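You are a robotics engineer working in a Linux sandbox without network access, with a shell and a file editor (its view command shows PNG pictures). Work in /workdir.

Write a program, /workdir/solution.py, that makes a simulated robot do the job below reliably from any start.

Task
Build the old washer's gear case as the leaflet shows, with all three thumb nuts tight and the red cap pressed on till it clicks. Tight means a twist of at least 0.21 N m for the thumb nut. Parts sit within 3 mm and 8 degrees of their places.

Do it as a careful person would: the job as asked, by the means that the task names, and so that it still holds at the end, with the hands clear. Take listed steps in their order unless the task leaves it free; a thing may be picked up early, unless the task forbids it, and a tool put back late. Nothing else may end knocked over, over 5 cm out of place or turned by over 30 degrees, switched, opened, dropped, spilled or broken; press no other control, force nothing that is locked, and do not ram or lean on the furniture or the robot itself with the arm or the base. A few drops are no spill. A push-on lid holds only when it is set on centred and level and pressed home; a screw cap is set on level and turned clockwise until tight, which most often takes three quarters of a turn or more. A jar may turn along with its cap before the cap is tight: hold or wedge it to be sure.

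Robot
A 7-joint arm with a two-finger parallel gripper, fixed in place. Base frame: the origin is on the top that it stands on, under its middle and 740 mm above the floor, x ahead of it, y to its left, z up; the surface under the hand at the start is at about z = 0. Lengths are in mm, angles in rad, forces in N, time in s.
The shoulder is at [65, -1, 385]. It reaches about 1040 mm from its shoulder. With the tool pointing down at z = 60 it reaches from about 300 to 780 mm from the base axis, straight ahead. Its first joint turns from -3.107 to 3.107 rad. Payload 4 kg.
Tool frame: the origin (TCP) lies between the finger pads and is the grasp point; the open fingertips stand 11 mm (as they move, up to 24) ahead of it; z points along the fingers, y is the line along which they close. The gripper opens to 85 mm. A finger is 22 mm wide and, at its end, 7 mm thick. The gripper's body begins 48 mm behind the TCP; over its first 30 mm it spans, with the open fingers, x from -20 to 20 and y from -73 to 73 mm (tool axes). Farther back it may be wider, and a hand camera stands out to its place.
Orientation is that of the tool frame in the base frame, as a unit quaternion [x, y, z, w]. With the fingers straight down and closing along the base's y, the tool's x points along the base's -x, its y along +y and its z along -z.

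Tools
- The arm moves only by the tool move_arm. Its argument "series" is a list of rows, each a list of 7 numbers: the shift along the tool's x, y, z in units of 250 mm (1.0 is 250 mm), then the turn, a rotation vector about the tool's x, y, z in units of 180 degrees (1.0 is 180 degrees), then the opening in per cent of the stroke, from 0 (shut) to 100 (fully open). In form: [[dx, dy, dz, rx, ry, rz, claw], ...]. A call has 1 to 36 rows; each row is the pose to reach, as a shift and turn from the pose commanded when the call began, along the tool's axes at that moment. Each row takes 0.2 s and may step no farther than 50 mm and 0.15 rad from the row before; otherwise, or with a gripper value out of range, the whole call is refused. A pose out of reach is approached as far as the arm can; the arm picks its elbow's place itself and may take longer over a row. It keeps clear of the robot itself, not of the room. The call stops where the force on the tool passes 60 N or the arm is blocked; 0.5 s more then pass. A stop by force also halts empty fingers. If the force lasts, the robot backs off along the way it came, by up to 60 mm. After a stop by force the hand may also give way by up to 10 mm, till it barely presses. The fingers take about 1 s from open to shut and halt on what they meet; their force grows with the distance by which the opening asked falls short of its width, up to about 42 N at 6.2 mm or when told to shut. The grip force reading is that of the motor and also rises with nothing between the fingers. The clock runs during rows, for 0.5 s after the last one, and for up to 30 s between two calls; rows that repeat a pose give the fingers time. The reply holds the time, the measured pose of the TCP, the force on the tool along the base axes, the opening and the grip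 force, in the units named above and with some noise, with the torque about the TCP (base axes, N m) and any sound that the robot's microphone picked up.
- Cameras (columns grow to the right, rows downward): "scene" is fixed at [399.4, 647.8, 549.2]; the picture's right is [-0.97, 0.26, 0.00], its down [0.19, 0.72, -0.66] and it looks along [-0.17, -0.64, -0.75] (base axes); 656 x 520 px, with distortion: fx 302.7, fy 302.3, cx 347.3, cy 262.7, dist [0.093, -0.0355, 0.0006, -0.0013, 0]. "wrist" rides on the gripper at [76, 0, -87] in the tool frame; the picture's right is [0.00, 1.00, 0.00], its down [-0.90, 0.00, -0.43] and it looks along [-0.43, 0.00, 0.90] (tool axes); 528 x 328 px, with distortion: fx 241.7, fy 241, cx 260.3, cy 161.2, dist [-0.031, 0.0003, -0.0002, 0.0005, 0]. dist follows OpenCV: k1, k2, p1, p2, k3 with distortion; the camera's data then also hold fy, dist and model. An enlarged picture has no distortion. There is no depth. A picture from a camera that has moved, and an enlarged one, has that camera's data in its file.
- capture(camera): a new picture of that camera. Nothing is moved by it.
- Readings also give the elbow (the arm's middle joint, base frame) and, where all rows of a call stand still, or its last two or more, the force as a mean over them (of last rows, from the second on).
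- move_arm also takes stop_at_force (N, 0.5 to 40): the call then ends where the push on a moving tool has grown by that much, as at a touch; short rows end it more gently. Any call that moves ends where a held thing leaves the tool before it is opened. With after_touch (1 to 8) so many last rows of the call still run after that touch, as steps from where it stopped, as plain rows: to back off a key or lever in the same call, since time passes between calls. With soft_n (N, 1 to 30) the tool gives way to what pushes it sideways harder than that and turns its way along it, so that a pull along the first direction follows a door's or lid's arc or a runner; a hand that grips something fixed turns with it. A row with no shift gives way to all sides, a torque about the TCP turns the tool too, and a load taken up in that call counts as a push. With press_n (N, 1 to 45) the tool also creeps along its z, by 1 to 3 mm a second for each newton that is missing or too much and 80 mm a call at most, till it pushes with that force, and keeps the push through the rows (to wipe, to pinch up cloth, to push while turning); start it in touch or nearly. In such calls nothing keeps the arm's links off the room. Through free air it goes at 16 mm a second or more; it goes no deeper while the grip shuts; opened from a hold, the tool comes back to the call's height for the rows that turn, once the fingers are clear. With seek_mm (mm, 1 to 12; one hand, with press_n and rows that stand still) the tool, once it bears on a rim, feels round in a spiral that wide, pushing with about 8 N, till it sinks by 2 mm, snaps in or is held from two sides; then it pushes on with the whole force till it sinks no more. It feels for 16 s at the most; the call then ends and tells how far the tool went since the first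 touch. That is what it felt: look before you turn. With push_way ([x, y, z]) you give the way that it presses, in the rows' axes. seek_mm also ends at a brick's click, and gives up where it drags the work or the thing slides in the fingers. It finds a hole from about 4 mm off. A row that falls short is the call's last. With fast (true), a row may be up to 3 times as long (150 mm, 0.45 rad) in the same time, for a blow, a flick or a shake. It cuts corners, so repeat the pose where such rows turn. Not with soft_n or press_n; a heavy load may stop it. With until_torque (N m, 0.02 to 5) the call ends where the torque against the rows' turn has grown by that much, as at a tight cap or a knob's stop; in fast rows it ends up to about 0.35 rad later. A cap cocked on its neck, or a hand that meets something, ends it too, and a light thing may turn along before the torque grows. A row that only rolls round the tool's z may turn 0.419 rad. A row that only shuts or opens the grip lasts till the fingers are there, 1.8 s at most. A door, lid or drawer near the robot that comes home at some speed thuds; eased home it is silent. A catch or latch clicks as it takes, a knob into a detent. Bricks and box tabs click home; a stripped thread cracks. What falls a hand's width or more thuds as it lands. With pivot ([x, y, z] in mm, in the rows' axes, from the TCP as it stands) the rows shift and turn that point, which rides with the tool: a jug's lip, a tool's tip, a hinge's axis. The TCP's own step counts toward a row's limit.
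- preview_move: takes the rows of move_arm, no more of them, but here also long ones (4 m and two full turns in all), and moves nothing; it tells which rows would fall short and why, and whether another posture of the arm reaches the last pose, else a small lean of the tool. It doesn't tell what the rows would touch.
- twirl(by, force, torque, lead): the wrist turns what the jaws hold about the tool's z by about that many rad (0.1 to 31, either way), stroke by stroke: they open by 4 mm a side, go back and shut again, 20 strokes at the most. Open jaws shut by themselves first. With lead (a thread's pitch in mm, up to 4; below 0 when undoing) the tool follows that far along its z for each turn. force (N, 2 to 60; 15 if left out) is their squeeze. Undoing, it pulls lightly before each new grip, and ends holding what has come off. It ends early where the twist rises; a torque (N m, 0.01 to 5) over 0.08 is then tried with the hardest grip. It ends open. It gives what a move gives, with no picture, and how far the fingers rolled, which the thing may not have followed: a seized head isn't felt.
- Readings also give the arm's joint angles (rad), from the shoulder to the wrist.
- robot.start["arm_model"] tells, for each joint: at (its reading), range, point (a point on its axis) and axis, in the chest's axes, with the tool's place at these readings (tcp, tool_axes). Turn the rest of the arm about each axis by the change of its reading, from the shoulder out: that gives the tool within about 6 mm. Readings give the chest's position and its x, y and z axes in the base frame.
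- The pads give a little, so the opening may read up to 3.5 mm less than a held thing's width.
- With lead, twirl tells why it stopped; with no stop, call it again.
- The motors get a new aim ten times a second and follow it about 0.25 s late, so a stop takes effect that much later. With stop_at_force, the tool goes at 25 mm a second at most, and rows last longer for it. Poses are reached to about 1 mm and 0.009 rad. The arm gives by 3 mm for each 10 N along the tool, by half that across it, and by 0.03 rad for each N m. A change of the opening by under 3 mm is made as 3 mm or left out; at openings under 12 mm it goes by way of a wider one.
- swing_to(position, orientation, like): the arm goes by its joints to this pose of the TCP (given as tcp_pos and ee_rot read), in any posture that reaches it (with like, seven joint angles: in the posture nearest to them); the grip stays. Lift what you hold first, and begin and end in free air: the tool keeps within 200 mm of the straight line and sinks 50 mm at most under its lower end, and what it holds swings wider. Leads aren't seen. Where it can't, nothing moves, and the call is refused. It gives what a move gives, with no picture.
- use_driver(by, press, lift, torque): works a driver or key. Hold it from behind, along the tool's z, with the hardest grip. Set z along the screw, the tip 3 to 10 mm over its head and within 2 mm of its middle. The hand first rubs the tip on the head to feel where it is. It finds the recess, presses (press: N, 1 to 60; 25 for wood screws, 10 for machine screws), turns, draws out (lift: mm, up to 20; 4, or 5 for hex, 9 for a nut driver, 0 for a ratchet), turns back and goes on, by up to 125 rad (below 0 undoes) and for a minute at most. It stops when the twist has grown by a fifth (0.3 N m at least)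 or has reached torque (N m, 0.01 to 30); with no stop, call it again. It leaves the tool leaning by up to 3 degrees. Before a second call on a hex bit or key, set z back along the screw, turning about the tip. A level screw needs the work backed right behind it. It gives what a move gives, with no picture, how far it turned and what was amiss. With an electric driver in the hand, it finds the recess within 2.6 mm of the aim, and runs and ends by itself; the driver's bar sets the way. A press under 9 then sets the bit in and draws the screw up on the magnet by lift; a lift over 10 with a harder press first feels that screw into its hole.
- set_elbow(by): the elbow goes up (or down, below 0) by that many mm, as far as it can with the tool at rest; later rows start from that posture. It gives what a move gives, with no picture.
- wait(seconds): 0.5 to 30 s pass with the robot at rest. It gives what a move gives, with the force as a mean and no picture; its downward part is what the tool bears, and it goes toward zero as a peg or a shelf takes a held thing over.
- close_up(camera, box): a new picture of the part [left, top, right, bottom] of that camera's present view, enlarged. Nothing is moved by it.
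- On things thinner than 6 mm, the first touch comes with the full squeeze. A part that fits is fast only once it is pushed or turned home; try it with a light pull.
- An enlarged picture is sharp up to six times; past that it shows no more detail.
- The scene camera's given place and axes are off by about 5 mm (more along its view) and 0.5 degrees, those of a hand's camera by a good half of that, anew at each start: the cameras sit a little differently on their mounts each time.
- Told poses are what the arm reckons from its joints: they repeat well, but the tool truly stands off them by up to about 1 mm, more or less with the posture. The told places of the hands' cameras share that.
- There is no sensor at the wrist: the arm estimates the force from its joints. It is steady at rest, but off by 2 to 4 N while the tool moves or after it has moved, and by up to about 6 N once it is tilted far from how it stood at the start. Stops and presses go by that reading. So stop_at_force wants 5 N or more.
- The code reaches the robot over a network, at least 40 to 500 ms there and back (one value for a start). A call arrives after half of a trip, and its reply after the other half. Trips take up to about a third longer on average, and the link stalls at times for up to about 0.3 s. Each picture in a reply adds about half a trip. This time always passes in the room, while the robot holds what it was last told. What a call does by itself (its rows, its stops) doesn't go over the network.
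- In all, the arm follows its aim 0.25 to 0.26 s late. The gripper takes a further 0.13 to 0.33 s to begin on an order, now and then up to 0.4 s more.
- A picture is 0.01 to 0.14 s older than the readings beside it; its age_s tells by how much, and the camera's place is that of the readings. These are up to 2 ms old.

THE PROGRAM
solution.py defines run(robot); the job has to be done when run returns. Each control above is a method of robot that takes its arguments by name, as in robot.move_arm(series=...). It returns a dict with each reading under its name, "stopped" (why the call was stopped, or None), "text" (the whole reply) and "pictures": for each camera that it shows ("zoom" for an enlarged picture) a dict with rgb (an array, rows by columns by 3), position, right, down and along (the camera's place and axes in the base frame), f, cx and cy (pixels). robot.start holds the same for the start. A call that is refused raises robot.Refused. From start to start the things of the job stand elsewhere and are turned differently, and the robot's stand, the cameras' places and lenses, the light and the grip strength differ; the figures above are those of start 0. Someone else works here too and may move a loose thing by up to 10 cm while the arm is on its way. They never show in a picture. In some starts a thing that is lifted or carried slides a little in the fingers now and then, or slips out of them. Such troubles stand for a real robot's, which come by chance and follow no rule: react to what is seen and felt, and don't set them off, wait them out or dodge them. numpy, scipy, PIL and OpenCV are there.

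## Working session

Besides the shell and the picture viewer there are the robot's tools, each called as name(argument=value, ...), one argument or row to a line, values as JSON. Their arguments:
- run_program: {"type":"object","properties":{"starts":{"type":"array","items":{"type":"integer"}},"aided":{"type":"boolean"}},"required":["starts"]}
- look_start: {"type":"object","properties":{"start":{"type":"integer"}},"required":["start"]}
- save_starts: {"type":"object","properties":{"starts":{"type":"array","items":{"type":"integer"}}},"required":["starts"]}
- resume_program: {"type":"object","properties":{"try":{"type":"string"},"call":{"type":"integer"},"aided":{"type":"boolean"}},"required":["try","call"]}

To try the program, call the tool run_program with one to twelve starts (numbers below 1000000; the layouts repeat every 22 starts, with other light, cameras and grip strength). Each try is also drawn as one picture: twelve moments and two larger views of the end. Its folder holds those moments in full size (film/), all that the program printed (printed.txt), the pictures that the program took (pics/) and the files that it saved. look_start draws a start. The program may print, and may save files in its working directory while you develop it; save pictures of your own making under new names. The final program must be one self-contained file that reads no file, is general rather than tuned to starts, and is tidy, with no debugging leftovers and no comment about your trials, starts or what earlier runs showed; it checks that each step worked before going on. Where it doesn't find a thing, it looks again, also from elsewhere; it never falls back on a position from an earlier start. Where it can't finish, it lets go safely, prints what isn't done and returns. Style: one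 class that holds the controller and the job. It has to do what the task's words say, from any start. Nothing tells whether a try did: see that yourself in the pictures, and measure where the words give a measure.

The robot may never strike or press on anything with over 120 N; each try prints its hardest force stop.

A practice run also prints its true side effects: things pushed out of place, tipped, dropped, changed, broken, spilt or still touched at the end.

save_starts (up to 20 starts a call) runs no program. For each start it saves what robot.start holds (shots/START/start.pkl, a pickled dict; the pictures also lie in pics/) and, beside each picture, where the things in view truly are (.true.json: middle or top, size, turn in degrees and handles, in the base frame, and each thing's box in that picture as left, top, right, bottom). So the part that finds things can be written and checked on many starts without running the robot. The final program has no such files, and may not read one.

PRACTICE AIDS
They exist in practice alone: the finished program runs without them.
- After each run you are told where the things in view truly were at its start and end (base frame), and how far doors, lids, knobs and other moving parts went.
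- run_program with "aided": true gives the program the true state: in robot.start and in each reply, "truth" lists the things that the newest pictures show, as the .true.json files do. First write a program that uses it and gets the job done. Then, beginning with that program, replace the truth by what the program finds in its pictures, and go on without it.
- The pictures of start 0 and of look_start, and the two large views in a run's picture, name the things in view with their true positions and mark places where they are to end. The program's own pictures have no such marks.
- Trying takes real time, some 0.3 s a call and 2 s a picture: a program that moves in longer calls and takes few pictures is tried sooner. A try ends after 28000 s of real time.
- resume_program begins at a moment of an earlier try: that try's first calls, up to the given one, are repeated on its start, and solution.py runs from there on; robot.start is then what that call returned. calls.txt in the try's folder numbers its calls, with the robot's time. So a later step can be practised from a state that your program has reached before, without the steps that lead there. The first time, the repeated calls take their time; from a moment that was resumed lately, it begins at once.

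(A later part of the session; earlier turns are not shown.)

run_program(
  starts=[15403,15404,15406,15407,15408,15409,15410,15412,15414,15415,15419,15421],
)

```text
start 15403: the program ran to its end; ended at 1406 s after 800 calls; force stops 0; side effects: none; picture: runs/042_start15403/film.png
truly, at the start (base frame, mm): thrust bearing middle [478.0, 472.0, 20.0], turned -180.0 degrees; thrust bearing middle [528.0, 472.0, 20.0], turned -180.0 degrees; flanged bush middle [485.0, 415.0, 26.0], turned -180.0 degrees; planet gear middle [215.0, 465.0, 21.0], turned -180.0 degrees; flanged bush middle [540.0, 415.0, 26.0], turned -180.0 degrees; planet gear middle [153.0, 465.0, 21.0], turned -180.0 degrees; flanged bush middle [595.0, 415.0, 26.0], turned -180.0 degrees; planet gear middle [91.0, 465.0, 21.0], turned -180.0 degrees; flanged bush middle [650.0, 415.0, 26.0], turned -180.0 degrees; planet gear middle [29.0, 465.0, 21.0], turned -180.0 degrees; sun gear shaft middle [485.0, 340.0, 51.0], turned -180.0 degrees; ring gear middle [615.0, 298.0, 27.0], turned -180.0 degrees; gear case cover middle [160.0, 303.0, 19.0], turned 180.0 degrees; shaft seal middle [25.0, 270.0, 20.0], turned -180.0 degrees; belt pulley middle [28.0, 345.0, 16.0], turned -180.0 degrees; thumb nut middle [585.0, 472.0, 16.0], turned -180.0 degrees
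truly, at the end (base frame, mm): ring gear middle [352.0, 346.0, 41.0], turned -135.0 degrees; gear case cover middle [351.0, 334.0, 70.0], turned 180.0 degrees; belt pulley middle [352.0, 346.0, 99.0], turned 180.0 degrees; thumb nut middle [413.0, 382.0, 73.0], turned -180.0 degrees; thumb nut middle [290.0, 382.0, 73.0], turned -160.0 degrees; thumb nut middle [351.0, 275.0, 73.0], turned 177.0 degrees; shaft cap middle [351.0, 346.0, 116.0], turned -180.0 degrees; gear case base middle [352.0, 346.0, 45.0], turned 180.0 degrees; green work board middle [351.0, 360.0, 9.0], turned 180.0 degrees; leaflet middle [336.0, 72.0, 133.0], turned 177.0 degrees
planet: it is no longer where it was
cover: stopped in row 4: the held thing left the tool; the commanded pose is now the measured one
seal: stopped in row 1: the held thing left the tool; the commanded pose is now the measured one
The gear case is built: the thumb nuts are tight and the cap has clicked.

start 15404: the program ran to its end; ended at 1450 s after 813 calls; force stops 0; side effects: none; picture: runs/042_start15404/film.png
truly, at the start (base frame, mm): thrust bearing middle [478.0, 472.0, 20.0], turned -180.0 degrees; thrust bearing middle [528.0, 472.0, 20.0], turned -180.0 degrees; flanged bush middle [485.0, 415.0, 26.0], turned -180.0 degrees; planet gear middle [215.0, 465.0, 21.0], turned -180.0 degrees; flanged bush middle [540.0, 415.0, 26.0], turned -180.0 degrees; planet gear middle [153.0, 465.0, 21.0], turned -180.0 degrees; flanged bush middle [595.0, 415.0, 26.0], turned -180.0 degrees; planet gear middle [91.0, 465.0, 21.0], turned -180.0 degrees; flanged bush middle [650.0, 415.0, 26.0], turned -180.0 degrees; planet gear middle [29.0, 465.0, 21.0], turned -180.0 degrees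; sun gear shaft middle [485.0, 340.0, 51.0], turned -180.0 degrees; ring gear middle [615.0, 298.0, 27.0], turned -180.0 degrees; gear case cover middle [160.0, 303.0, 19.0], turned 180.0 degrees; shaft seal middle [25.0, 270.0, 20.0], turned -180.0 degrees; belt pulley middle [28.0, 345.0, 16.0], turned -180.0 degrees; thumb nut middle [585.0, 472.0, 16.0], turned -180.0 degrees
truly, at the end (base frame, mm): ring gear middle [351.0, 347.0, 41.0], turned -136.0 degrees; gear case cover middle [351.0, 334.0, 70.0], turned 180.0 degrees; belt pulley middle [351.0, 346.0, 99.0], turned -180.0 degrees; thumb nut middle [412.0, 381.0, 73.0], turned 171.0 degrees; thumb nut middle [289.0, 382.0, 73.0], turned -165.0 degrees; thumb nut middle [350.0, 275.0, 73.0], turned 172.0 degrees; shaft cap middle [351.0, 346.0, 116.0], turned -180.0 degrees; gear case base middle [351.0, 346.0, 45.0], turned 180.0 degrees; green work board middle [350.0, 361.0, 9.0], turned 180.0 degrees; leaflet middle [357.0, 79.0, 133.0], turned 179.0 degrees
bearing: stopped in row 1: the held thing left the tool; the commanded pose is now the measured one
The gear case is built: the thumb nuts are tight and the cap has clicked.

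start 15406: the program ran to its end; ended at 1192 s after 794 calls; force stops 0; side effects: none; picture: runs/042_start15406/film.png
truly, at the start (base frame, mm): thrust bearing middle [478.0, 472.0, 20.0], turned -180.0 degrees; thrust bearing middle [528.0, 472.0, 20.0], turned -180.0 degrees; flanged bush middle [485.0, 415.0, 26.0], turned -180.0 degrees; planet gear middle [215.0, 465.0, 21.0], turned -180.0 degrees; flanged bush middle [540.0, 415.0, 26.0], turned -180.0 degrees; planet gear middle [153.0, 465.0, 21.0], turned -180.0 degrees; flanged bush middle [595.0, 415.0, 26.0], turned -180.0 degrees; planet gear middle [91.0, 465.0, 21.0], turned -180.0 degrees; flanged bush middle [650.0, 415.0, 26.0], turned -180.0 degrees; planet gear middle [29.0, 465.0, 21.0], turned -180.0 degrees; sun gear shaft middle [485.0, 340.0, 51.0], turned -180.0 degrees; ring gear middle [615.0, 298.0, 27.0], turned -180.0 degrees; gear case cover middle [160.0, 303.0, 19.0], turned 180.0 degrees; shaft seal middle [25.0, 270.0, 20.0], turned -180.0 degrees; belt pulley middle [28.0, 345.0, 16.0], turned -180.0 degrees; thumb nut middle [585.0, 472.0, 16.0], turned -180.0 degrees
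truly, at the end (base frame, mm): ring gear middle [351.0, 346.0, 41.0], turned -135.0 degrees; gear case cover middle [351.0, 334.0, 70.0], turned 180.0 degrees; belt pulley middle [351.0, 346.0, 99.0], turned -179.0 degrees; thumb nut middle [413.0, 381.0, 73.0], turned 176.0 degrees; thumb nut middle [290.0, 382.0, 73.0], turned -102.0 degrees; thumb nut middle [351.0, 275.0, 73.0], turned -177.0 degrees; shaft cap middle [351.0, 346.0, 116.0], turned -180.0 degrees; gear case base middle [351.0, 346.0, 45.0], turned 180.0 degrees; green work board middle [350.0, 360.0, 9.0], turned 180.0 degrees; leaflet middle [432.0, 62.0, 133.0], turned -173.0 degrees
bearing: stopped in row 1: the held thing left the tool; the commanded pose is now the measured one
bearing: stopped in row 1: the held thing left the tool; the commanded pose is now the measured one
The gear case is built: the thumb nuts are tight and the cap has clicked.

start 15407: the program ran to its end; ended at 1249 s after 841 calls; force stops 0; side effects: none; picture: runs/042_start15407/film.png
truly, at the start (base frame, mm): thrust bearing middle [478.0, 472.0, 20.0], turned -180.0 degrees; thrust bearing middle [528.0, 472.0, 20.0], turned -180.0 degrees; flanged bush middle [485.0, 415.0, 26.0], turned -180.0 degrees; planet gear middle [215.0, 465.0, 21.0], turned -180.0 degrees; flanged bush middle [540.0, 415.0, 26.0], turned -180.0 degrees; planet gear middle [153.0, 465.0, 21.0], turned -180.0 degrees; flanged bush middle [595.0, 415.0, 26.0], turned -180.0 degrees; planet gear middle [91.0, 465.0, 21.0], turned -180.0 degrees; flanged bush middle [650.0, 415.0, 26.0], turned -180.0 degrees; planet gear middle [29.0, 465.0, 21.0], turned -180.0 degrees; sun gear shaft middle [485.0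, 340.0, 51.0], turned -180.0 degrees; ring gear middle [615.0, 298.0, 27.0], turned -180.0 degrees; gear case cover middle [160.0, 303.0, 19.0], turned 180.0 degrees; shaft seal middle [25.0, 270.0, 20.0], turned -180.0 degrees; belt pulley middle [28.0, 345.0, 16.0], turned -180.0 degrees; thumb nut middle [585.0, 472.0, 16.0], turned -180.0 degrees
truly, at the end (base frame, mm): ring gear middle [352.0, 346.0, 41.0], turned -126.0 degrees; gear case cover middle [351.0, 335.0, 70.0], turned 180.0 degrees; belt pulley middle [352.0, 346.0, 99.0], turned -180.0 degrees; thumb nut middle [413.0, 382.0, 73.0], turned 175.0 degrees; thumb nut middle [290.0, 382.0, 73.0], turned -157.0 degrees; thumb nut middle [351.0, 275.0, 73.0], turned -179.0 degrees; shaft cap middle [351.0, 347.0, 116.0], turned 180.0 degrees; gear case base middle [352.0, 346.0, 45.0], turned 180.0 degrees; green work board middle [351.0, 361.0, 9.0], turned 180.0 degrees; leaflet middle [395.0, 82.0, 133.0], turned -177.0 degrees
bearing: stopped in row 1: the held thing left the tool; the commanded pose is now the measured one
planet: stopped in row 9: the held thing left the tool; the commanded pose is now the measured one
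bearing: stopped in row 1: the held thing left the tool; the commanded pose is now the measured one
bearing: stopped in row 1: the held thing left the tool; the commanded pose is now the measured one
bearing: stopped in row 1: the held thing left the tool; the commanded pose is now the measured one
ring: stopped in row 6: the held thing left the tool; the commanded pose is now the measured one
The gear case is built: the thumb nuts are tight and the cap has clicked.

start 15408: the program ran to its end; ended at 1133 s after 786 calls; force stops 0; side effects: none; picture: runs/042_start15408/film.png
truly, at the start (base frame, mm): thrust bearing middle [478.0, 472.0, 20.0], turned -180.0 degrees; thrust bearing middle [528.0, 472.0, 20.0], turned -180.0 degrees; flanged bush middle [485.0, 415.0, 26.0], turned -180.0 degrees; planet gear middle [215.0, 465.0, 21.0], turned -180.0 degrees; flanged bush middle [540.0, 415.0, 26.0], turned -180.0 degrees; planet gear middle [153.0, 465.0, 21.0], turned -180.0 degrees; flanged bush middle [595.0, 415.0, 26.0], turned -180.0 degrees; planet gear middle [91.0, 465.0, 21.0], turned -180.0 degrees; flanged bush middle [650.0, 415.0, 26.0], turned -180.0 degrees; planet gear middle [29.0, 465.0, 21.0], turned -180.0 degrees; sun gear shaft middle [485.0, 340.0, 51.0], turned -180.0 degrees; ring gear middle [615.0, 298.0, 27.0], turned -180.0 degrees; gear case cover middle [160.0, 303.0, 19.0], turned 180.0 degrees; shaft seal middle [25.0, 270.0, 20.0], turned -180.0 degrees; belt pulley middle [28.0, 345.0, 16.0], turned -180.0 degrees; thumb nut middle [585.0, 472.0, 16.0], turned -180.0 degrees
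truly, at the end (base frame, mm): ring gear middle [350.0, 345.0, 41.0], turned -135.0 degrees; gear case cover middle [349.0, 333.0, 70.0], turned 180.0 degrees; belt pulley middle [350.0, 346.0, 99.0], turned -178.0 degrees; thumb nut middle [412.0, 381.0, 73.0], turned -179.0 degrees; thumb nut middle [289.0, 381.0, 73.0], turned -161.0 degrees; thumb nut middle [350.0, 275.0, 73.0], turned -177.0 degrees; shaft cap middle [350.0, 346.0, 116.0], turned 176.0 degrees; gear case base middle [350.0, 346.0, 45.0], turned 180.0 degrees; green work board middle [350.0, 360.0, 9.0], turned 180.0 degrees; leaflet middle [394.0, 72.0, 133.0], turned -174.0 degrees
planet: it is no longer where it was
The gear case is built: the thumb nuts are tight and the cap has clicked.

start 15409: the program ran to its end; ended at 82 s after 41 calls; force stops 0; side effects: none; picture: runs/042_start15409/film.png
truly, at the start (base frame, mm): thrust bearing middle [478.0, 472.0, 20.0], turned -180.0 degrees; thrust bearing middle [528.0, 472.0, 20.0], turned -180.0 degrees; flanged bush middle [485.0, 415.0, 26.0], turned -180.0 degrees; planet gear middle [215.0, 465.0, 21.0], turned -180.0 degrees; flanged bush middle [540.0, 415.0, 26.0], turned -180.0 degrees; planet gear middle [153.0, 465.0, 21.0], turned -180.0 degrees; flanged bush middle [595.0, 415.0, 26.0], turned -180.0 degrees; planet gear middle [91.0, 465.0, 21.0], turned -180.0 degrees; flanged bush middle [650.0, 415.0, 26.0], turned -180.0 degrees; planet gear middle [29.0, 465.0, 21.0], turned -180.0 degrees; sun gear shaft middle [485.0, 340.0, 51.0], turned -180.0 degrees; ring gear middle [615.0, 298.0, 27.0], turned -180.0 degrees; gear case cover middle [160.0, 303.0, 19.0], turned 180.0 degrees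; shaft seal middle [25.0, 270.0, 20.0], turned -180.0 degrees; belt pulley middle [28.0, 345.0, 16.0], turned -180.0 degrees; thumb nut middle [585.0, 472.0, 16.0], turned -180.0 degrees
truly, at the end (base frame, mm): thrust bearing middle [478.0, 472.0, 20.0], turned -180.0 degrees; thrust bearing middle [528.0, 472.0, 20.0], turned -180.0 degrees; flanged bush middle [485.0, 415.0, 26.0], turned -180.0 degrees; planet gear middle [215.0, 465.0, 21.0], turned -180.0 degrees; flanged bush middle [540.0, 415.0, 26.0], turned -180.0 degrees; planet gear middle [153.0, 465.0, 21.0], turned -180.0 degrees; flanged bush middle [595.0, 415.0, 26.0], turned -180.0 degrees; planet gear middle [91.0, 465.0, 21.0], turned -180.0 degrees; flanged bush middle [650.0, 415.0, 26.0], turned -180.0 degrees; planet gear middle [29.0, 465.0, 21.0], turned -180.0 degrees; sun gear shaft middle [485.0, 340.0, 51.0], turned -180.0 degrees; ring gear middle [615.0, 298.0, 27.0], turned -180.0 degrees; gear case cover middle [160.0, 303.0, 19.0], turned 180.0 degrees; shaft seal middle [25.0, 270.0, 20.0], turned -180.0 degrees; belt pulley middle [28.0, 345.0, 16.0], turned -180.0 degrees; thumb nut middle [585.0, 472.0, 16.0], turned -180.0 degrees
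base: it was not found
base: it was not found
base: it was not found
Not finished: the base could not be measured. Still to be fitted: 2 bearing, 4 bush, 4 planet, 1 sun, 1 ring, 1 cover, 3 nut, 1 seal, 1 pulley, 1 cap.

start 15410: the program ran to its end; ended at 1399 s after 826 calls; force stops 0; side effects: none; picture: runs/042_start15410/film.png
truly, at the start (base frame, mm): thrust bearing middle [478.0, 472.0, 20.0], turned -180.0 degrees; thrust bearing middle [528.0, 472.0, 20.0], turned -180.0 degrees; flanged bush middle [485.0, 415.0, 26.0], turned -180.0 degrees; planet gear middle [215.0, 465.0, 21.0], turned -180.0 degrees; flanged bush middle [540.0, 415.0, 26.0], turned -180.0 degrees; planet gear middle [153.0, 465.0, 21.0], turned -180.0 degrees; flanged bush middle [595.0, 415.0, 26.0], turned -180.0 degrees; planet gear middle [91.0, 465.0, 21.0], turned -180.0 degrees; flanged bush middle [650.0, 415.0, 26.0], turned -180.0 degrees; planet gear middle [29.0, 465.0, 21.0], turned -180.0 degrees; sun gear shaft middle [485.0, 340.0, 51.0], turned -180.0 degrees; ring gear middle [615.0, 298.0, 27.0], turned -180.0 degrees; gear case cover middle [160.0, 303.0, 19.0], turned 180.0 degrees; shaft seal middle [25.0, 270.0, 20.0], turned -180.0 degrees; belt pulley middle [28.0, 345.0, 16.0], turned -180.0 degrees; thumb nut middle [585.0, 472.0, 16.0], turned -180.0 degrees
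truly, at the end (base frame, mm): ring gear middle [351.0, 345.0, 41.0], turned -136.0 degrees; gear case cover middle [351.0, 334.0, 70.0], turned 180.0 degrees; belt pulley middle [351.0, 346.0, 99.0], turned -180.0 degrees; thumb nut middle [413.0, 381.0, 73.0], turned 175.0 degrees; thumb nut middle [290.0, 382.0, 73.0], turned -153.0 degrees; thumb nut middle [350.0, 275.0, 73.0], turned -177.0 degrees; shaft cap middle [351.0, 346.0, 116.0], turned -180.0 degrees; gear case base middle [351.0, 346.0, 45.0], turned 180.0 degrees; green work board middle [350.0, 360.0, 9.0], turned 180.0 degrees; leaflet middle [376.0, 62.0, 133.0], turned 171.0 degrees
The gear case is built: the thumb nuts are tight and the cap has clicked.

start 15412: the program ran to its end; ended at 1237 s after 770 calls; force stops 0; side effects: none; picture: runs/042_start15412/film.png
truly, at the start (base frame, mm): thrust bearing middle [478.0, 472.0, 20.0], turned -180.0 degrees; thrust bearing middle [528.0, 472.0, 20.0], turned -180.0 degrees; flanged bush middle [485.0, 415.0, 26.0], turned -180.0 degrees; planet gear middle [215.0, 465.0, 21.0], turned -180.0 degrees; flanged bush middle [540.0, 415.0, 26.0], turned -180.0 degrees; planet gear middle [153.0, 465.0, 21.0], turned -180.0 degrees; flanged bush middle [595.0, 415.0, 26.0], turned -180.0 degrees; planet gear middle [91.0, 465.0, 21.0], turned -180.0 degrees; flanged bush middle [650.0, 415.0, 26.0], turned -180.0 degrees; planet gear middle [29.0, 465.0, 21.0], turned -180.0 degrees; sun gear shaft middle [485.0, 340.0, 51.0], turned -180.0 degrees; ring gear middle [615.0, 298.0, 27.0], turned -180.0 degrees; gear case cover middle [160.0, 303.0, 19.0], turned 180.0 degrees; shaft seal middle [25.0, 270.0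, 20.0], turned -180.0 degrees; belt pulley middle [28.0, 345.0, 16.0], turned -180.0 degrees; thumb nut middle [585.0, 472.0, 16.0], turned -180.0 degrees
truly, at the end (base frame, mm): ring gear middle [350.0, 345.0, 41.0], turned -136.0 degrees; gear case cover middle [351.0, 334.0, 70.0], turned 180.0 degrees; belt pulley middle [351.0, 345.0, 99.0], turned 180.0 degrees; thumb nut middle [412.0, 380.0, 73.0], turned 104.0 degrees; thumb nut middle [289.0, 381.0, 73.0], turned -154.0 degrees; thumb nut middle [350.0, 274.0, 73.0], turned 176.0 degrees; shaft cap middle [350.0, 345.0, 116.0], turned 180.0 degrees; gear case base middle [350.0, 345.0, 45.0], turned 180.0 degrees; green work board middle [350.0, 360.0, 9.0], turned 180.0 degrees; leaflet middle [429.0, 82.0, 133.0], turned -177.0 degrees
The gear case is built: the thumb nuts are tight and the cap has clicked.

start 15414: the program ran to its end; ended at 1184 s after 805 calls; force stops 0; side effects: none; picture: runs/042_start15414/film.png
truly, at the start (base frame, mm): thrust bearing middle [478.0, 472.0, 20.0], turned -180.0 degrees; thrust bearing middle [528.0, 472.0, 20.0], turned -180.0 degrees; flanged bush middle [485.0, 415.0, 26.0], turned -180.0 degrees; planet gear middle [215.0, 465.0, 21.0], turned -180.0 degrees; flanged bush middle [540.0, 415.0, 26.0], turned -180.0 degrees; planet gear middle [153.0, 465.0, 21.0], turned -180.0 degrees; flanged bush middle [595.0, 415.0, 26.0], turned -180.0 degrees; planet gear middle [91.0, 465.0, 21.0], turned -180.0 degrees; flanged bush middle [650.0, 415.0, 26.0], turned -180.0 degrees; planet gear middle [29.0, 465.0, 21.0], turned -180.0 degrees; sun gear shaft middle [485.0, 340.0, 51.0], turned -180.0 degrees; ring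 gear middle [615.0, 298.0, 27.0], turned -180.0 degrees; gear case cover middle [160.0, 303.0, 19.0], turned 180.0 degrees; shaft seal middle [25.0, 270.0, 20.0], turned -180.0 degrees; belt pulley middle [28.0, 345.0, 16.0], turned -180.0 degrees; thumb nut middle [585.0, 472.0, 16.0], turned -180.0 degrees
truly, at the end (base frame, mm): ring gear middle [350.0, 346.0, 41.0], turned -135.0 degrees; gear case cover middle [350.0, 334.0, 70.0], turned 180.0 degrees; belt pulley middle [350.0, 346.0, 99.0], turned -180.0 degrees; thumb nut middle [412.0, 381.0, 73.0], turned 98.0 degrees; thumb nut middle [289.0, 382.0, 73.0], turned -102.0 degrees; thumb nut middle [350.0, 275.0, 73.0], turned 176.0 degrees; shaft cap middle [351.0, 346.0, 116.0], turned -180.0 degrees; gear case base middle [351.0, 346.0, 45.0], turned 180.0 degrees; green work board middle [350.0, 360.0, 9.0], turned 180.0 degrees; leaflet middle [341.0, 69.0, 133.0], turned -178.0 degrees
bearing: stopped in row 1: the held thing left the tool; the commanded pose is now the measured one
sun: stopped in row 4: the held thing left the tool; the commanded pose is now the measured one
bearing: stopped in row 1: the held thing left the tool; the commanded pose is now the measured one
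The gear case is built: the thumb nuts are tight and the cap has clicked.

start 15415: the program ran to its end; ended at 2014 s after 857 calls; force stops 0; side effects: none; picture: runs/042_start15415/film.png
truly, at the start (base frame, mm): thrust bearing middle [478.0, 472.0, 20.0], turned -180.0 degrees; thrust bearing middle [528.0, 472.0, 20.0], turned -180.0 degrees; flanged bush middle [485.0, 415.0, 26.0], turned -180.0 degrees; planet gear middle [215.0, 465.0, 21.0], turned -180.0 degrees; flanged bush middle [540.0, 415.0, 26.0], turned -180.0 degrees; planet gear middle [153.0, 465.0, 21.0], turned -180.0 degrees; flanged bush middle [595.0, 415.0, 26.0], turned -180.0 degrees; planet gear middle [91.0, 465.0, 21.0], turned -180.0 degrees; flanged bush middle [650.0, 415.0, 26.0], turned -180.0 degrees; planet gear middle [29.0, 465.0, 21.0], turned -180.0 degrees; sun gear shaft middle [485.0, 340.0, 51.0], turned -180.0 degrees; ring gear middle [615.0, 298.0, 27.0], turned -180.0 degrees; gear case cover middle [160.0, 303.0, 19.0], turned 180.0 degrees; shaft seal middle [25.0, 270.0, 20.0], turned -180.0 degrees; belt pulley middle [28.0, 345.0, 16.0], turned -180.0 degrees; thumb nut middle [585.0, 472.0, 16.0], turned -180.0 degrees
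truly, at the end (base frame, mm): thrust bearing middle [351.0, 345.0, 27.0], turned -136.0 degrees; thrust bearing middle [528.0, 472.0, 20.0], turned -180.0 degrees; flanged bush middle [351.0, 377.0, 40.0], turned 102.0 degrees; planet gear middle [351.0, 377.0, 45.0], turned 101.0 degrees; flanged bush middle [351.0, 314.0, 40.0], turned 156.0 degrees; planet gear middle [319.0, 346.0, 45.0], turned -135.0 degrees; flanged bush middle [320.0, 346.0, 40.0], turned -136.0 degrees; planet gear middle [351.0, 314.0, 45.0], turned 167.0 degrees; flanged bush middle [382.0, 345.0, 40.0], turned 113.0 degrees; planet gear middle [222.0, 458.0, 21.0], turned 150.0 degrees; sun gear shaft middle [485.0, 340.0, 51.0], turned -180.0 degrees; ring gear middle [615.0, 298.0, 27.0], turned -180.0 degrees; gear case cover middle [160.0, 303.0, 19.0], turned -180.0 degrees; shaft seal middle [25.0, 270.0, 20.0], turned 180.0 degrees; belt pulley middle [28.0, 345.0, 16.0], turned -180.0 degrees; thumb nut middle [585.0, 472.0, 16.0], turned -180.0 degrees
bearing: stopped in row 1: the held thing left the tool; the commanded pose is now the measured one
bush: it is no longer where it was
planet: the fingers met something beside it
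planet: the fingers met something beside it
planet: it had to be pushed to where there is more room
planet: it was not found
planet: the fingers met something beside it
planet: the fingers met something beside it
planet: it had to be pushed to where there is more room
planet: the fingers met something beside it
planet: the fingers met something beside it
planet: it had to be pushed to where there is more room
planet: the fingers met something beside it
planet: the fingers met something beside it
planet: it had to be pushed to where there is more room
planet: the fingers met something beside it
planet: the fingers met something beside it
planet: it had to be pushed to where there is more room
planet: the fingers met something beside it
planet: the fingers met something beside it
planet: it had to be pushed to where there is more room
planet: the fingers closed on nothing
planet: the fingers met something beside it
planet: it had to be pushed to where there is more room
planet: the fingers met something beside it
planet: the fingers met something beside it
planet: it had to be pushed to where there is more room
planet: the fingers met something beside it
planet: the fingers met something beside it
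planet: it had to be pushed to where there is more room
Not finished: the planet could not be fitted. Still to be fitted: 1 bearing, 1 planet, 1 sun, 1 ring, 1 cover, 3 nut, 1 seal, 1 pulley, 1 cap.

start 15419: the program ran to its end; ended at 1342 s after 793 calls; force stops 0; side effects: none; picture: runs/042_start15419/film.png
truly, at the start (base frame, mm): thrust bearing middle [478.0, 472.0, 20.0], turned -180.0 degrees; thrust bearing middle [528.0, 472.0, 20.0], turned -180.0 degrees; flanged bush middle [485.0, 415.0, 26.0], turned -180.0 degrees; planet gear middle [215.0, 465.0, 21.0], turned -180.0 degrees; flanged bush middle [540.0, 415.0, 26.0], turned -180.0 degrees; planet gear middle [153.0, 465.0, 21.0], turned -180.0 degrees; flanged bush middle [595.0, 415.0, 26.0], turned -180.0 degrees; planet gear middle [91.0, 465.0, 21.0], turned -180.0 degrees; flanged bush middle [650.0, 415.0, 26.0], turned -180.0 degrees; planet gear middle [29.0, 465.0, 21.0], turned -180.0 degrees; sun gear shaft middle [485.0, 340.0, 51.0], turned -180.0 degrees; ring gear middle [615.0, 298.0, 27.0], turned -180.0 degrees; gear case cover middle [160.0, 303.0, 19.0], turned 180.0 degrees; shaft seal middle [25.0, 270.0, 20.0], turned -180.0 degrees; belt pulley middle [28.0, 345.0, 16.0], turned -180.0 degrees; thumb nut middle [585.0, 472.0, 16.0], turned -180.0 degrees
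truly, at the end (base frame, mm): ring gear middle [351.0, 346.0, 41.0], turned -135.0 degrees; gear case cover middle [351.0, 334.0, 70.0], turned 180.0 degrees; belt pulley middle [351.0, 346.0, 99.0], turned 155.0 degrees; thumb nut middle [412.0, 381.0, 73.0], turned 174.0 degrees; thumb nut middle [289.0, 382.0, 73.0], turned -153.0 degrees; thumb nut middle [350.0, 275.0, 73.0], turned 176.0 degrees; shaft cap middle [351.0, 346.0, 116.0], turned 180.0 degrees; gear case base middle [351.0, 346.0, 45.0], turned 180.0 degrees; green work board middle [350.0, 360.0, 9.0], turned 180.0 degrees; leaflet middle [341.0, 68.0, 133.0], turned 172.0 degrees
bush: stopped in row 4: the held thing left the tool; the commanded pose is now the measured one
sun: stopped in row 3: the held thing left the tool; the commanded pose is now the measured one
pulley: stopped in row 9: the held thing left the tool; the commanded pose is now the measured one
The gear case is built: the thumb nuts are tight and the cap has clicked.

start 15421: the program ran to its end; ended at 1215 s after 792 calls; force stops 0; side effects: none; picture: runs/042_start15421/film.png
truly, at the start (base frame, mm): thrust bearing middle [478.0, 472.0, 20.0], turned -180.0 degrees; thrust bearing middle [528.0, 472.0, 20.0], turned -180.0 degrees; flanged bush middle [485.0, 415.0, 26.0], turned -180.0 degrees; planet gear middle [215.0, 465.0, 21.0], turned -180.0 degrees; flanged bush middle [540.0, 415.0, 26.0], turned -180.0 degrees; planet gear middle [153.0, 465.0, 21.0], turned -180.0 degrees; flanged bush middle [595.0, 415.0, 26.0], turned -180.0 degrees; planet gear middle [91.0, 465.0, 21.0], turned -180.0 degrees; flanged bush middle [650.0, 415.0, 26.0], turned -180.0 degrees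; planet gear middle [29.0, 465.0, 21.0], turned -180.0 degrees; sun gear shaft middle [485.0, 340.0, 51.0], turned -180.0 degrees; ring gear middle [615.0, 298.0, 27.0], turned -180.0 degrees; gear case cover middle [160.0, 303.0, 19.0], turned 180.0 degrees; shaft seal middle [25.0, 270.0, 20.0], turned -180.0 degrees; belt pulley middle [28.0, 345.0, 16.0], turned -180.0 degrees; thumb nut middle [585.0, 472.0, 16.0], turned -180.0 degrees
truly, at the end (base frame, mm): ring gear middle [350.0, 346.0, 41.0], turned -134.0 degrees; gear case cover middle [350.0, 334.0, 70.0], turned -180.0 degrees; belt pulley middle [351.0, 346.0, 99.0], turned -179.0 degrees; thumb nut middle [412.0, 382.0, 73.0], turned 95.0 degrees; thumb nut middle [289.0, 381.0, 73.0], turned -160.0 degrees; thumb nut middle [351.0, 275.0, 73.0], turned 176.0 degrees; shaft cap middle [350.0, 346.0, 116.0], turned -179.0 degrees; gear case base middle [351.0, 346.0, 45.0], turned -180.0 degrees; green work board middle [350.0, 360.0, 9.0], turned -180.0 degrees; leaflet middle [394.0, 73.0, 133.0], turned -177.0 degrees
bush: it is no longer where it was
The gear case is built: the thumb nuts are tight and the cap has clicked.
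```

```bash
cd /workdir && cmp solution.py dev/main.py; ls runs/042_start15409/pics; sed -n 738,1010p dev/main.py
```

```text
000_scene.json
000_scene.png
000_wrist.json
000_wrist.png
004_zoom.json
004_zoom.png
006_zoom.json
006_zoom.png
009_zoom.json
009_zoom.png
018_zoom.json
018_zoom.png
020_zoom.json
020_zoom.png
023_zoom.json
023_zoom.png
033_zoom.json
033_zoom.png
036_zoom.json
036_zoom.png
038_zoom.json
038_zoom.png
041_zoom.json
041_zoom.png
043_zoom.json
043_zoom.png
046_zoom.json
046_zoom.png
        rim = np.vstack(np.linspace(rim[hull], rim[np.roll(hull, 1)], 4)[1:3])
        lengths = np.tile(abs(body[hull] - body[np.roll(hull, 1)]), 2)
        on, around = (self.project(view, apply(pose, some) + shifts[:, None])
                      for some in (points, rim))
        inside = sample(self.coloured(view, name), on)
        outside = 1 - sample(1 - self.coloured(view, name), around)
        telling = np.maximum(inside, 1 - sample(view.glare, on))
        return inside @ areas / (telling @ areas + 1e-6), outside @ lengths / lengths.sum()

    def judge(self, view, name, pose, score):
        """A fitted part as a Thing, with how like it looks in outline and colour together."""
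        (inside,), (outside,) = self.tint(view, name, pose)
        return Thing(name, pose, score * (1 + inside - outside) / 2 * (inside > .25))

    def fit_tilted(self, view, name, guesses, span, rise):
        """Like fit, for a part whose axis may point anywhere near that of a guess.

        Unless it is free to `rise`, it rests on the mat.
        """
        pose, score = self.fit(view, name, guesses, span, rise, tries=2, colour=.4)
        for step in (.14, .07, .03):
            guesses = [turned(pose, pose[:3, :3] @ turn, middle(Thing(name, pose)))
                       for turn in square(step, step).reshape(-1, 3)]
            guesses = [self.grounded(view, Thing(name, guess), 0 if rise else np.inf).pose
                       for guess in guesses]
            pose, score = self.fit(view, name, guesses, 3, min(rise, 3), .1 * pose[:3, :2].T, 1)
        return pose, score

    def grounded(self, view, thing, limit):
        """The thing slid along the line of sight onto the mat, unless it is `limit` above it."""
        lift = surface(thing)[:, 2].min() - self.floor
        return self.nearer(view, thing, -lift * (lift < limit))

    @staticmethod
    def nearer(view, thing, rise):
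        """The thing slid toward the camera till it is this much higher."""
        ray = middle(thing) - view.camera[:3, 3]
        return thing._replace(pose=frame(ray * rise / ray[2]) @ thing.pose)

    def settled(self, view, thing, doubt, others):
        """The thing on the mat or on what lies under it; None if that is over `doubt` away."""
        if surface(thing)[:, 2].min() < self.floor - doubt or self.off_mat(middle(thing)) > 60:
            return None
        thing = self.grounded(view, thing, 3.5)
        others = [other for other in others if np.linalg.norm((middle(other) - middle(thing))[:2])
                  < radius(other.name) + radius(thing.name) + 70]
        for rise in range(0, doubt + 1, 2):
            raised = self.nearer(view, thing, rise)
            if fits_among(raised, others):
                return raised
        return None

    def candidates(self, view, name, spot, span, fallen=False):
        """Parts of this kind that may stand round the spot or, if fallen, lie there anyhow."""
        poses = [resting(name, turn, spot) for turn in (attitudes(name) if fallen else [0 * UP])]
        shifts = square(span, 2.5)
        scale = view.f / np.linalg.norm(spot - view.camera[:3, 3])
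        coloured = cv2.blur(self.coloured(view, name), (int(2 * radius(name) * scale) + 1,) * 2)
        likely = sample(coloured, self.project(view, shifts + middle(Thing(name, poses[0])))) > .12
        scores = np.zeros((len(poses), *likely.shape))
        for pose, layer in zip(poses, scores):
            points, directions, weights = self.outline(view, name, pose)
            crisp = np.flatnonzero(weights > (.1 if fallen else .5))[::2]
            outline = points[crisp], directions[crisp], weights[crisp]
            layer[likely] = self.match(view, pose, outline, shifts[likely], 1.5 * scale)
        best, count, leads = scores.max(0), 7 if radius(name) < 20 else 2, []
        peaks = np.argwhere((best == maximum_filter(best, 5)) & (best > .16))
        known = self.project(view, self.look_alikes())
        for row, column in sorted(peaks, key=lambda peak: -best[tuple(peak)])[:12 * count]:
            nearby = scores[:, max(row - 1, 0):row + 2, max(column - 1, 0):column + 2].max((1, 2))
            guesses = [frame(shifts[row, column]) @ poses[k] for k in np.argsort(-nearby)[:12]]
            guess = self.judge(view, name, guesses[0], best[row, column])
            is_known = (abs(known - self.project(view, middle(guess))) < 8 * scale).any()
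            if guess.likeness and not (fallen and is_known):
                leads.append((guess.likeness, guesses))
        found = []
        for _, guesses in sorted(leads, key=lambda lead: -lead[0])[:count]:
            if name == 'cover':
                guesses = [guesses[0] @ frame(turn=UP * a) for a in np.arange(0, 2.09, .07)]
            if fallen:
                fitted = self.fit_tilted(view, name, guesses, 4, 12 * (spot[2] > self.floor))
            else:
                fitted = self.fit(view, name, guesses, 3, 15 * (name == 'base'), tries=1)
            found.append(self.judge(view, name, *fitted))
        return found

    def look_alikes(self):
        """The places of known things that might be taken for a fallen part."""
        places = list(self.refuted)
        for thing in self.built + self.loose:
            if thing.name in PARTS and thing.name != 'ring':
                places.append(middle(thing))
            if thing.name == 'cover':
                places.extend(apply(thing.pose, ears()))
        return np.reshape(places, (-1, 3))

    # ------------------------------------------------------------------ finding things

    def find_mat(self):
        """Find the green mat that the job is laid out on, in the scene camera's picture."""
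        picture, cells = self.robot.start['pictures']['scene'], square(1000, 8)
        toward = np.sign(np.cross(self.goal[:3], picture['position'])[2])
        for swing in (.4 * toward, .4 * toward, None):
            local = apply(np.linalg.inv(camera_pose(picture)), cells)
            rays = (local[..., 0] + 1j * local[..., 1]) / local[..., 2].clip(1)
            spread = abs(rays) ** 2
            rays *= 1 + picture['dist'][0] * spread + picture['dist'][1] * spread ** 2
            colours = hues(picture['rgb'])
            green = is_colour(colours, GREEN) & (colours[..., :2].sum(2) < -.21)
            pixels = picture['f'] * rays + picture['cx'] + 1j * picture['cy']
            mask = sample(green.astype(np.uint8), pixels) * (spread < 2.5)
            mask = cv2.morphologyEx(mask, cv2.MORPH_OPEN, np.ones((3, 3)))
            mask = cv2.morphologyEx(mask, cv2.MORPH_CLOSE, np.ones((9, 9)))
            _, labels, stats, _ = cv2.connectedComponentsWithStats(mask)
            areas = stats[1:, cv2.CC_STAT_AREA] * 8 ** 2
            if areas.max(initial=0) > 250 ** 2:
                break
            if swing is None:
                raise RuntimeError('the mat was not found')
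            aside = apply(frame(turn=UP * swing), self.goal[:3])
            self.move(np.r_[aside, self.goal[3] + swing, 0])
            picture = self.robot.capture(camera='scene')['pictures']['scene']
        mat = cells[labels == areas.argmax() + 1, :2]
        centre, size, degrees = cv2.minAreaRect(mat.astype(np.float32))
        across = np.radians(degrees) + np.pi / 2 * (size[0] > size[1])
        self.front = wrapped(across, np.arctan2(centre[1], centre[0]), np.pi)
        self.mat, self.mat_size = frame((*centre, 0), UP * self.front), np.sort(size)
        behind, along = np.mgrid[0:300:20, -500:500:20].reshape(2, -1)
        self.backdrop = apply(self.mat, np.c_[-min(size) / 2 - behind, along, 1.2 * behind])
        self.aloft = self.backdrop[:, 2].max() + 25

    def tiles(self, margin):
        """Spots whose pictures together cover the mat and a margin round it."""
        extent = self.mat_size + 2 * margin
        rows, columns = (((np.arange(n) + .5) / n - .5) * length for length, n
                         in zip(extent, np.ceil(extent / (320, 290)).astype(int)))
        spots = [apply(self.mat, (x, y, 0)) for y in columns for x in rows]
        first, last = (np.linalg.norm(spots[k] - self.tool[:3, 3]) for k in (0, -1))
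        return spots[::-1] if last < first else spots

    def overview(self, spot, turn=0., above=285.):
        """A picture from high up of the mat round the spot."""
        spot, yaw = np.r_[spot[:2], self.floor], self.front + turn
        stance = np.r_[spot + 20 * level(yaw) + above * UP, yaw, 0]
        for _ in range(40):
            if not self.reaches(stance):
                out = (stance[:3] - self.shoulder)[:2]
                stance[:2] += 10 * out / np.linalg.norm(out) * np.sign(400 - np.linalg.norm(out))
        self.opening = STROKE
        self.travel(stance)
        return self.look(spot, above / 1.9)

    def take_stock(self, view, spot):
        """Enter the upright parts that the view shows round the spot, in place of those known."""
        spot = np.r_[spot[:2], self.floor]
        self.loose = [thing for thing in self.loose if np.linalg.norm(middle(thing) - spot) > 130]
        wanted = [name for name in PARTS if self.count(name, self.built) < COUNTS[name]]
        self.enter([thing for name in wanted for thing in self.candidates(view, name, spot, 175)])

    def enter(self, found):
        """Add to the loose parts; where two claim the same room, keep the likelier one."""
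        found, self.loose = [thing for thing in found if thing] + self.loose, []
        for thing in sorted(found, key=lambda thing: -thing.likeness - radius(thing.name) / 150):
            if thing.likeness > .27 and self.missing(thing.name) and self.has_room(thing):
                self.loose.append(thing)

    def forget(self, thing):
        """Strike a part from the loose ones; a search for it would begin where it was."""
        self.loose = [other for other in self.loose if other is not thing]
        self.last_seen = middle(thing)

    def off_mat(self, points):
        """How far points lie beyond the mat's edge; below zero, within it."""
        return (abs(apply(np.linalg.inv(self.mat), points)[..., :2]) - self.mat_size / 2).max(-1)

    def has_room(self, thing):
        """Whether the thing can be where it seems to be: by the mat, and where nothing else is."""
        place = middle(thing)
        fitted = [middle(other) for other in self.built if other.name == thing.name]
        return (self.off_mat(place) < 60
                and all(np.linalg.norm(place - spot) > 6 for spot in self.refuted)
                and all(np.linalg.norm((place - spot)[:2]) > 10 for spot in fitted)
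                and fits_among(thing, self.built + self.loose))

    def is_borne(self, thing):
        """Whether the mat or some known thing lies close enough under the thing to bear it."""
        return surface(thing)[:, 2].min() < self.floor + 24 or any(
            overlap(Thing(thing.name, over(thing, -drop)), other)
            for drop in (8, 16, 24) for other in self.built + self.loose)

    def missing(self, name):
        """How many parts of this kind are neither built in nor known to lie somewhere."""
        return COUNTS[name] - self.count(name, self.built + self.loose)

    @staticmethod
    def count(name, things):
        return sum(thing.name == name for thing in things)

    def survey(self):
        """Find the base, measure it, and list the parts."""
        self.find_mat()
        for margin in (0, 0, 40):
            try:
                self.move(np.r_[self.goal[:2], self.aloft, self.goal[3:]],
                          np.r_[self.mat[:2, 3], self.aloft, self.front, 0])
                self.raise_elbow()
                views = [(self.overview(spot), spot) for spot in self.tiles(margin)]
                found = [thing for (view, spot), z in product(views, (0, 10, 20))
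                         for thing in self.candidates(view, 'base', spot + UP * z, 175)
                         if thing.likeness > .3]
                if not found:
                    raise Setback('it was not found')
                self.measure_base(max(found, key=lambda thing: thing.likeness).pose[:3, 3])
                break
            except Setback as setback:
                print(f'base: {setback}')
                self.untwist()
        else:
            raise RuntimeError('the base could not be measured')
        for view, spot in views:
            view.camera = view.told @ self.mount
            self.take_stock(view, spot)

    @staticmethod
    def pegs(layout):
        """Post, pins and studs for a layout (x, y, z of the base, pins' and studs' heading)."""
        plate = layout[:3] + UP * PLATE
        pins = plate + PIN_CIRCLE * level(spaced(4, layout[3]))
        studs = plate + STUD_CIRCLE * level(spaced(3, layout[4]))
        return [Thing(name, frame(foot)) for name, feet
                in (('post', [plate]), ('pin', pins), ('stud', studs)) for foot in feet]

    def heading(self, view, name, plate, circle, count):
        """The turn of a circle of equal pegs round the base's middle."""
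        pose, nearby = frame(plate), square(4, .8).reshape(-1, 3)
        points, directions, weights = self.outline(view, name, pose)
        crisp, angles = weights == 1, spaced(180)
        shifts = (circle * level(angles)[:, None] + nearby).reshape(-1, 3)
        outline = points[crisp], directions[crisp], weights[crisp]
        scores = self.match(view, pose, outline, shifts, 1)
        return angles[scores.reshape(count, 180 // count, -1).max(2).sum(0).argmax()]

    def measure_base(self, foot):
        """Measure the base's pegs and the camera's seat together, from views and one touch."""
        views = []
        for aside, above, turn in ((70, 190, 0), (0, 135, -1.57), (0, 135, 0), (0, 135, 1.57)):
            place = foot + aside * level(self.front + np.pi / 2) + above * UP
            self.move(np.r_[place, self.front + turn, 0])
            views.append(self.look(foot + UP * np.array([[PLATE], [75]]), STUD_CIRCLE + 12))
        foot = self.fit(views[2], 'base', [frame(foot)], 10, rise=12)[0][:3, 3]
        layout = np.r_[foot, self.heading(views[2], 'pin', foot + UP * PLATE, PIN_CIRCLE, 4),
                       self.heading(views[2], 'stud', foot + UP * PLATE, STUD_CIRCLE, 3)]
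        layout = self.adjust(views, layout, 8, 20)
        grey = self.project(views[2], foot + UP * PLATE + 47 * level(spaced(40)))
        self.cast[:2] = np.median(sample(views[2].hues, grey[None])[0, :, :2], axis=0)
        post = top(self.pegs(layout)[0])
        self.opening = 0
        between_pins = wrapped(layout[3] + np.pi / 4, self.front, np.pi / 2)
        self.move(np.r_[post[:2], self.goal[2], between_pins, 0])
        self.rise_to(post[2] + 16 + fingertip(0))
        layout[2] += self.touch(post[2] - 16 + fingertip(0)) - post[2]
        self.rise_to(foot[2] + 135)
        layout = self.adjust(views, self.adjust(views, layout, 6, .05), 2, .05)
        self.floor = layout[2]
        self.built = [Thing('base', frame(layout[:3], UP * layout[4]))] + self.pegs(layout)

    def adjust(self, views, layout, span, height_doubt):
        """Fit the layout and the camera's seat to where the pegs' tops appear in the views."""
        sightings = []
        for view in views:
            for index, peg in enumerate(self.pegs(layout)):
                pose, score = self.fit(view, peg.name, [peg.pose], span, tries=1)
                if score > .3:
```

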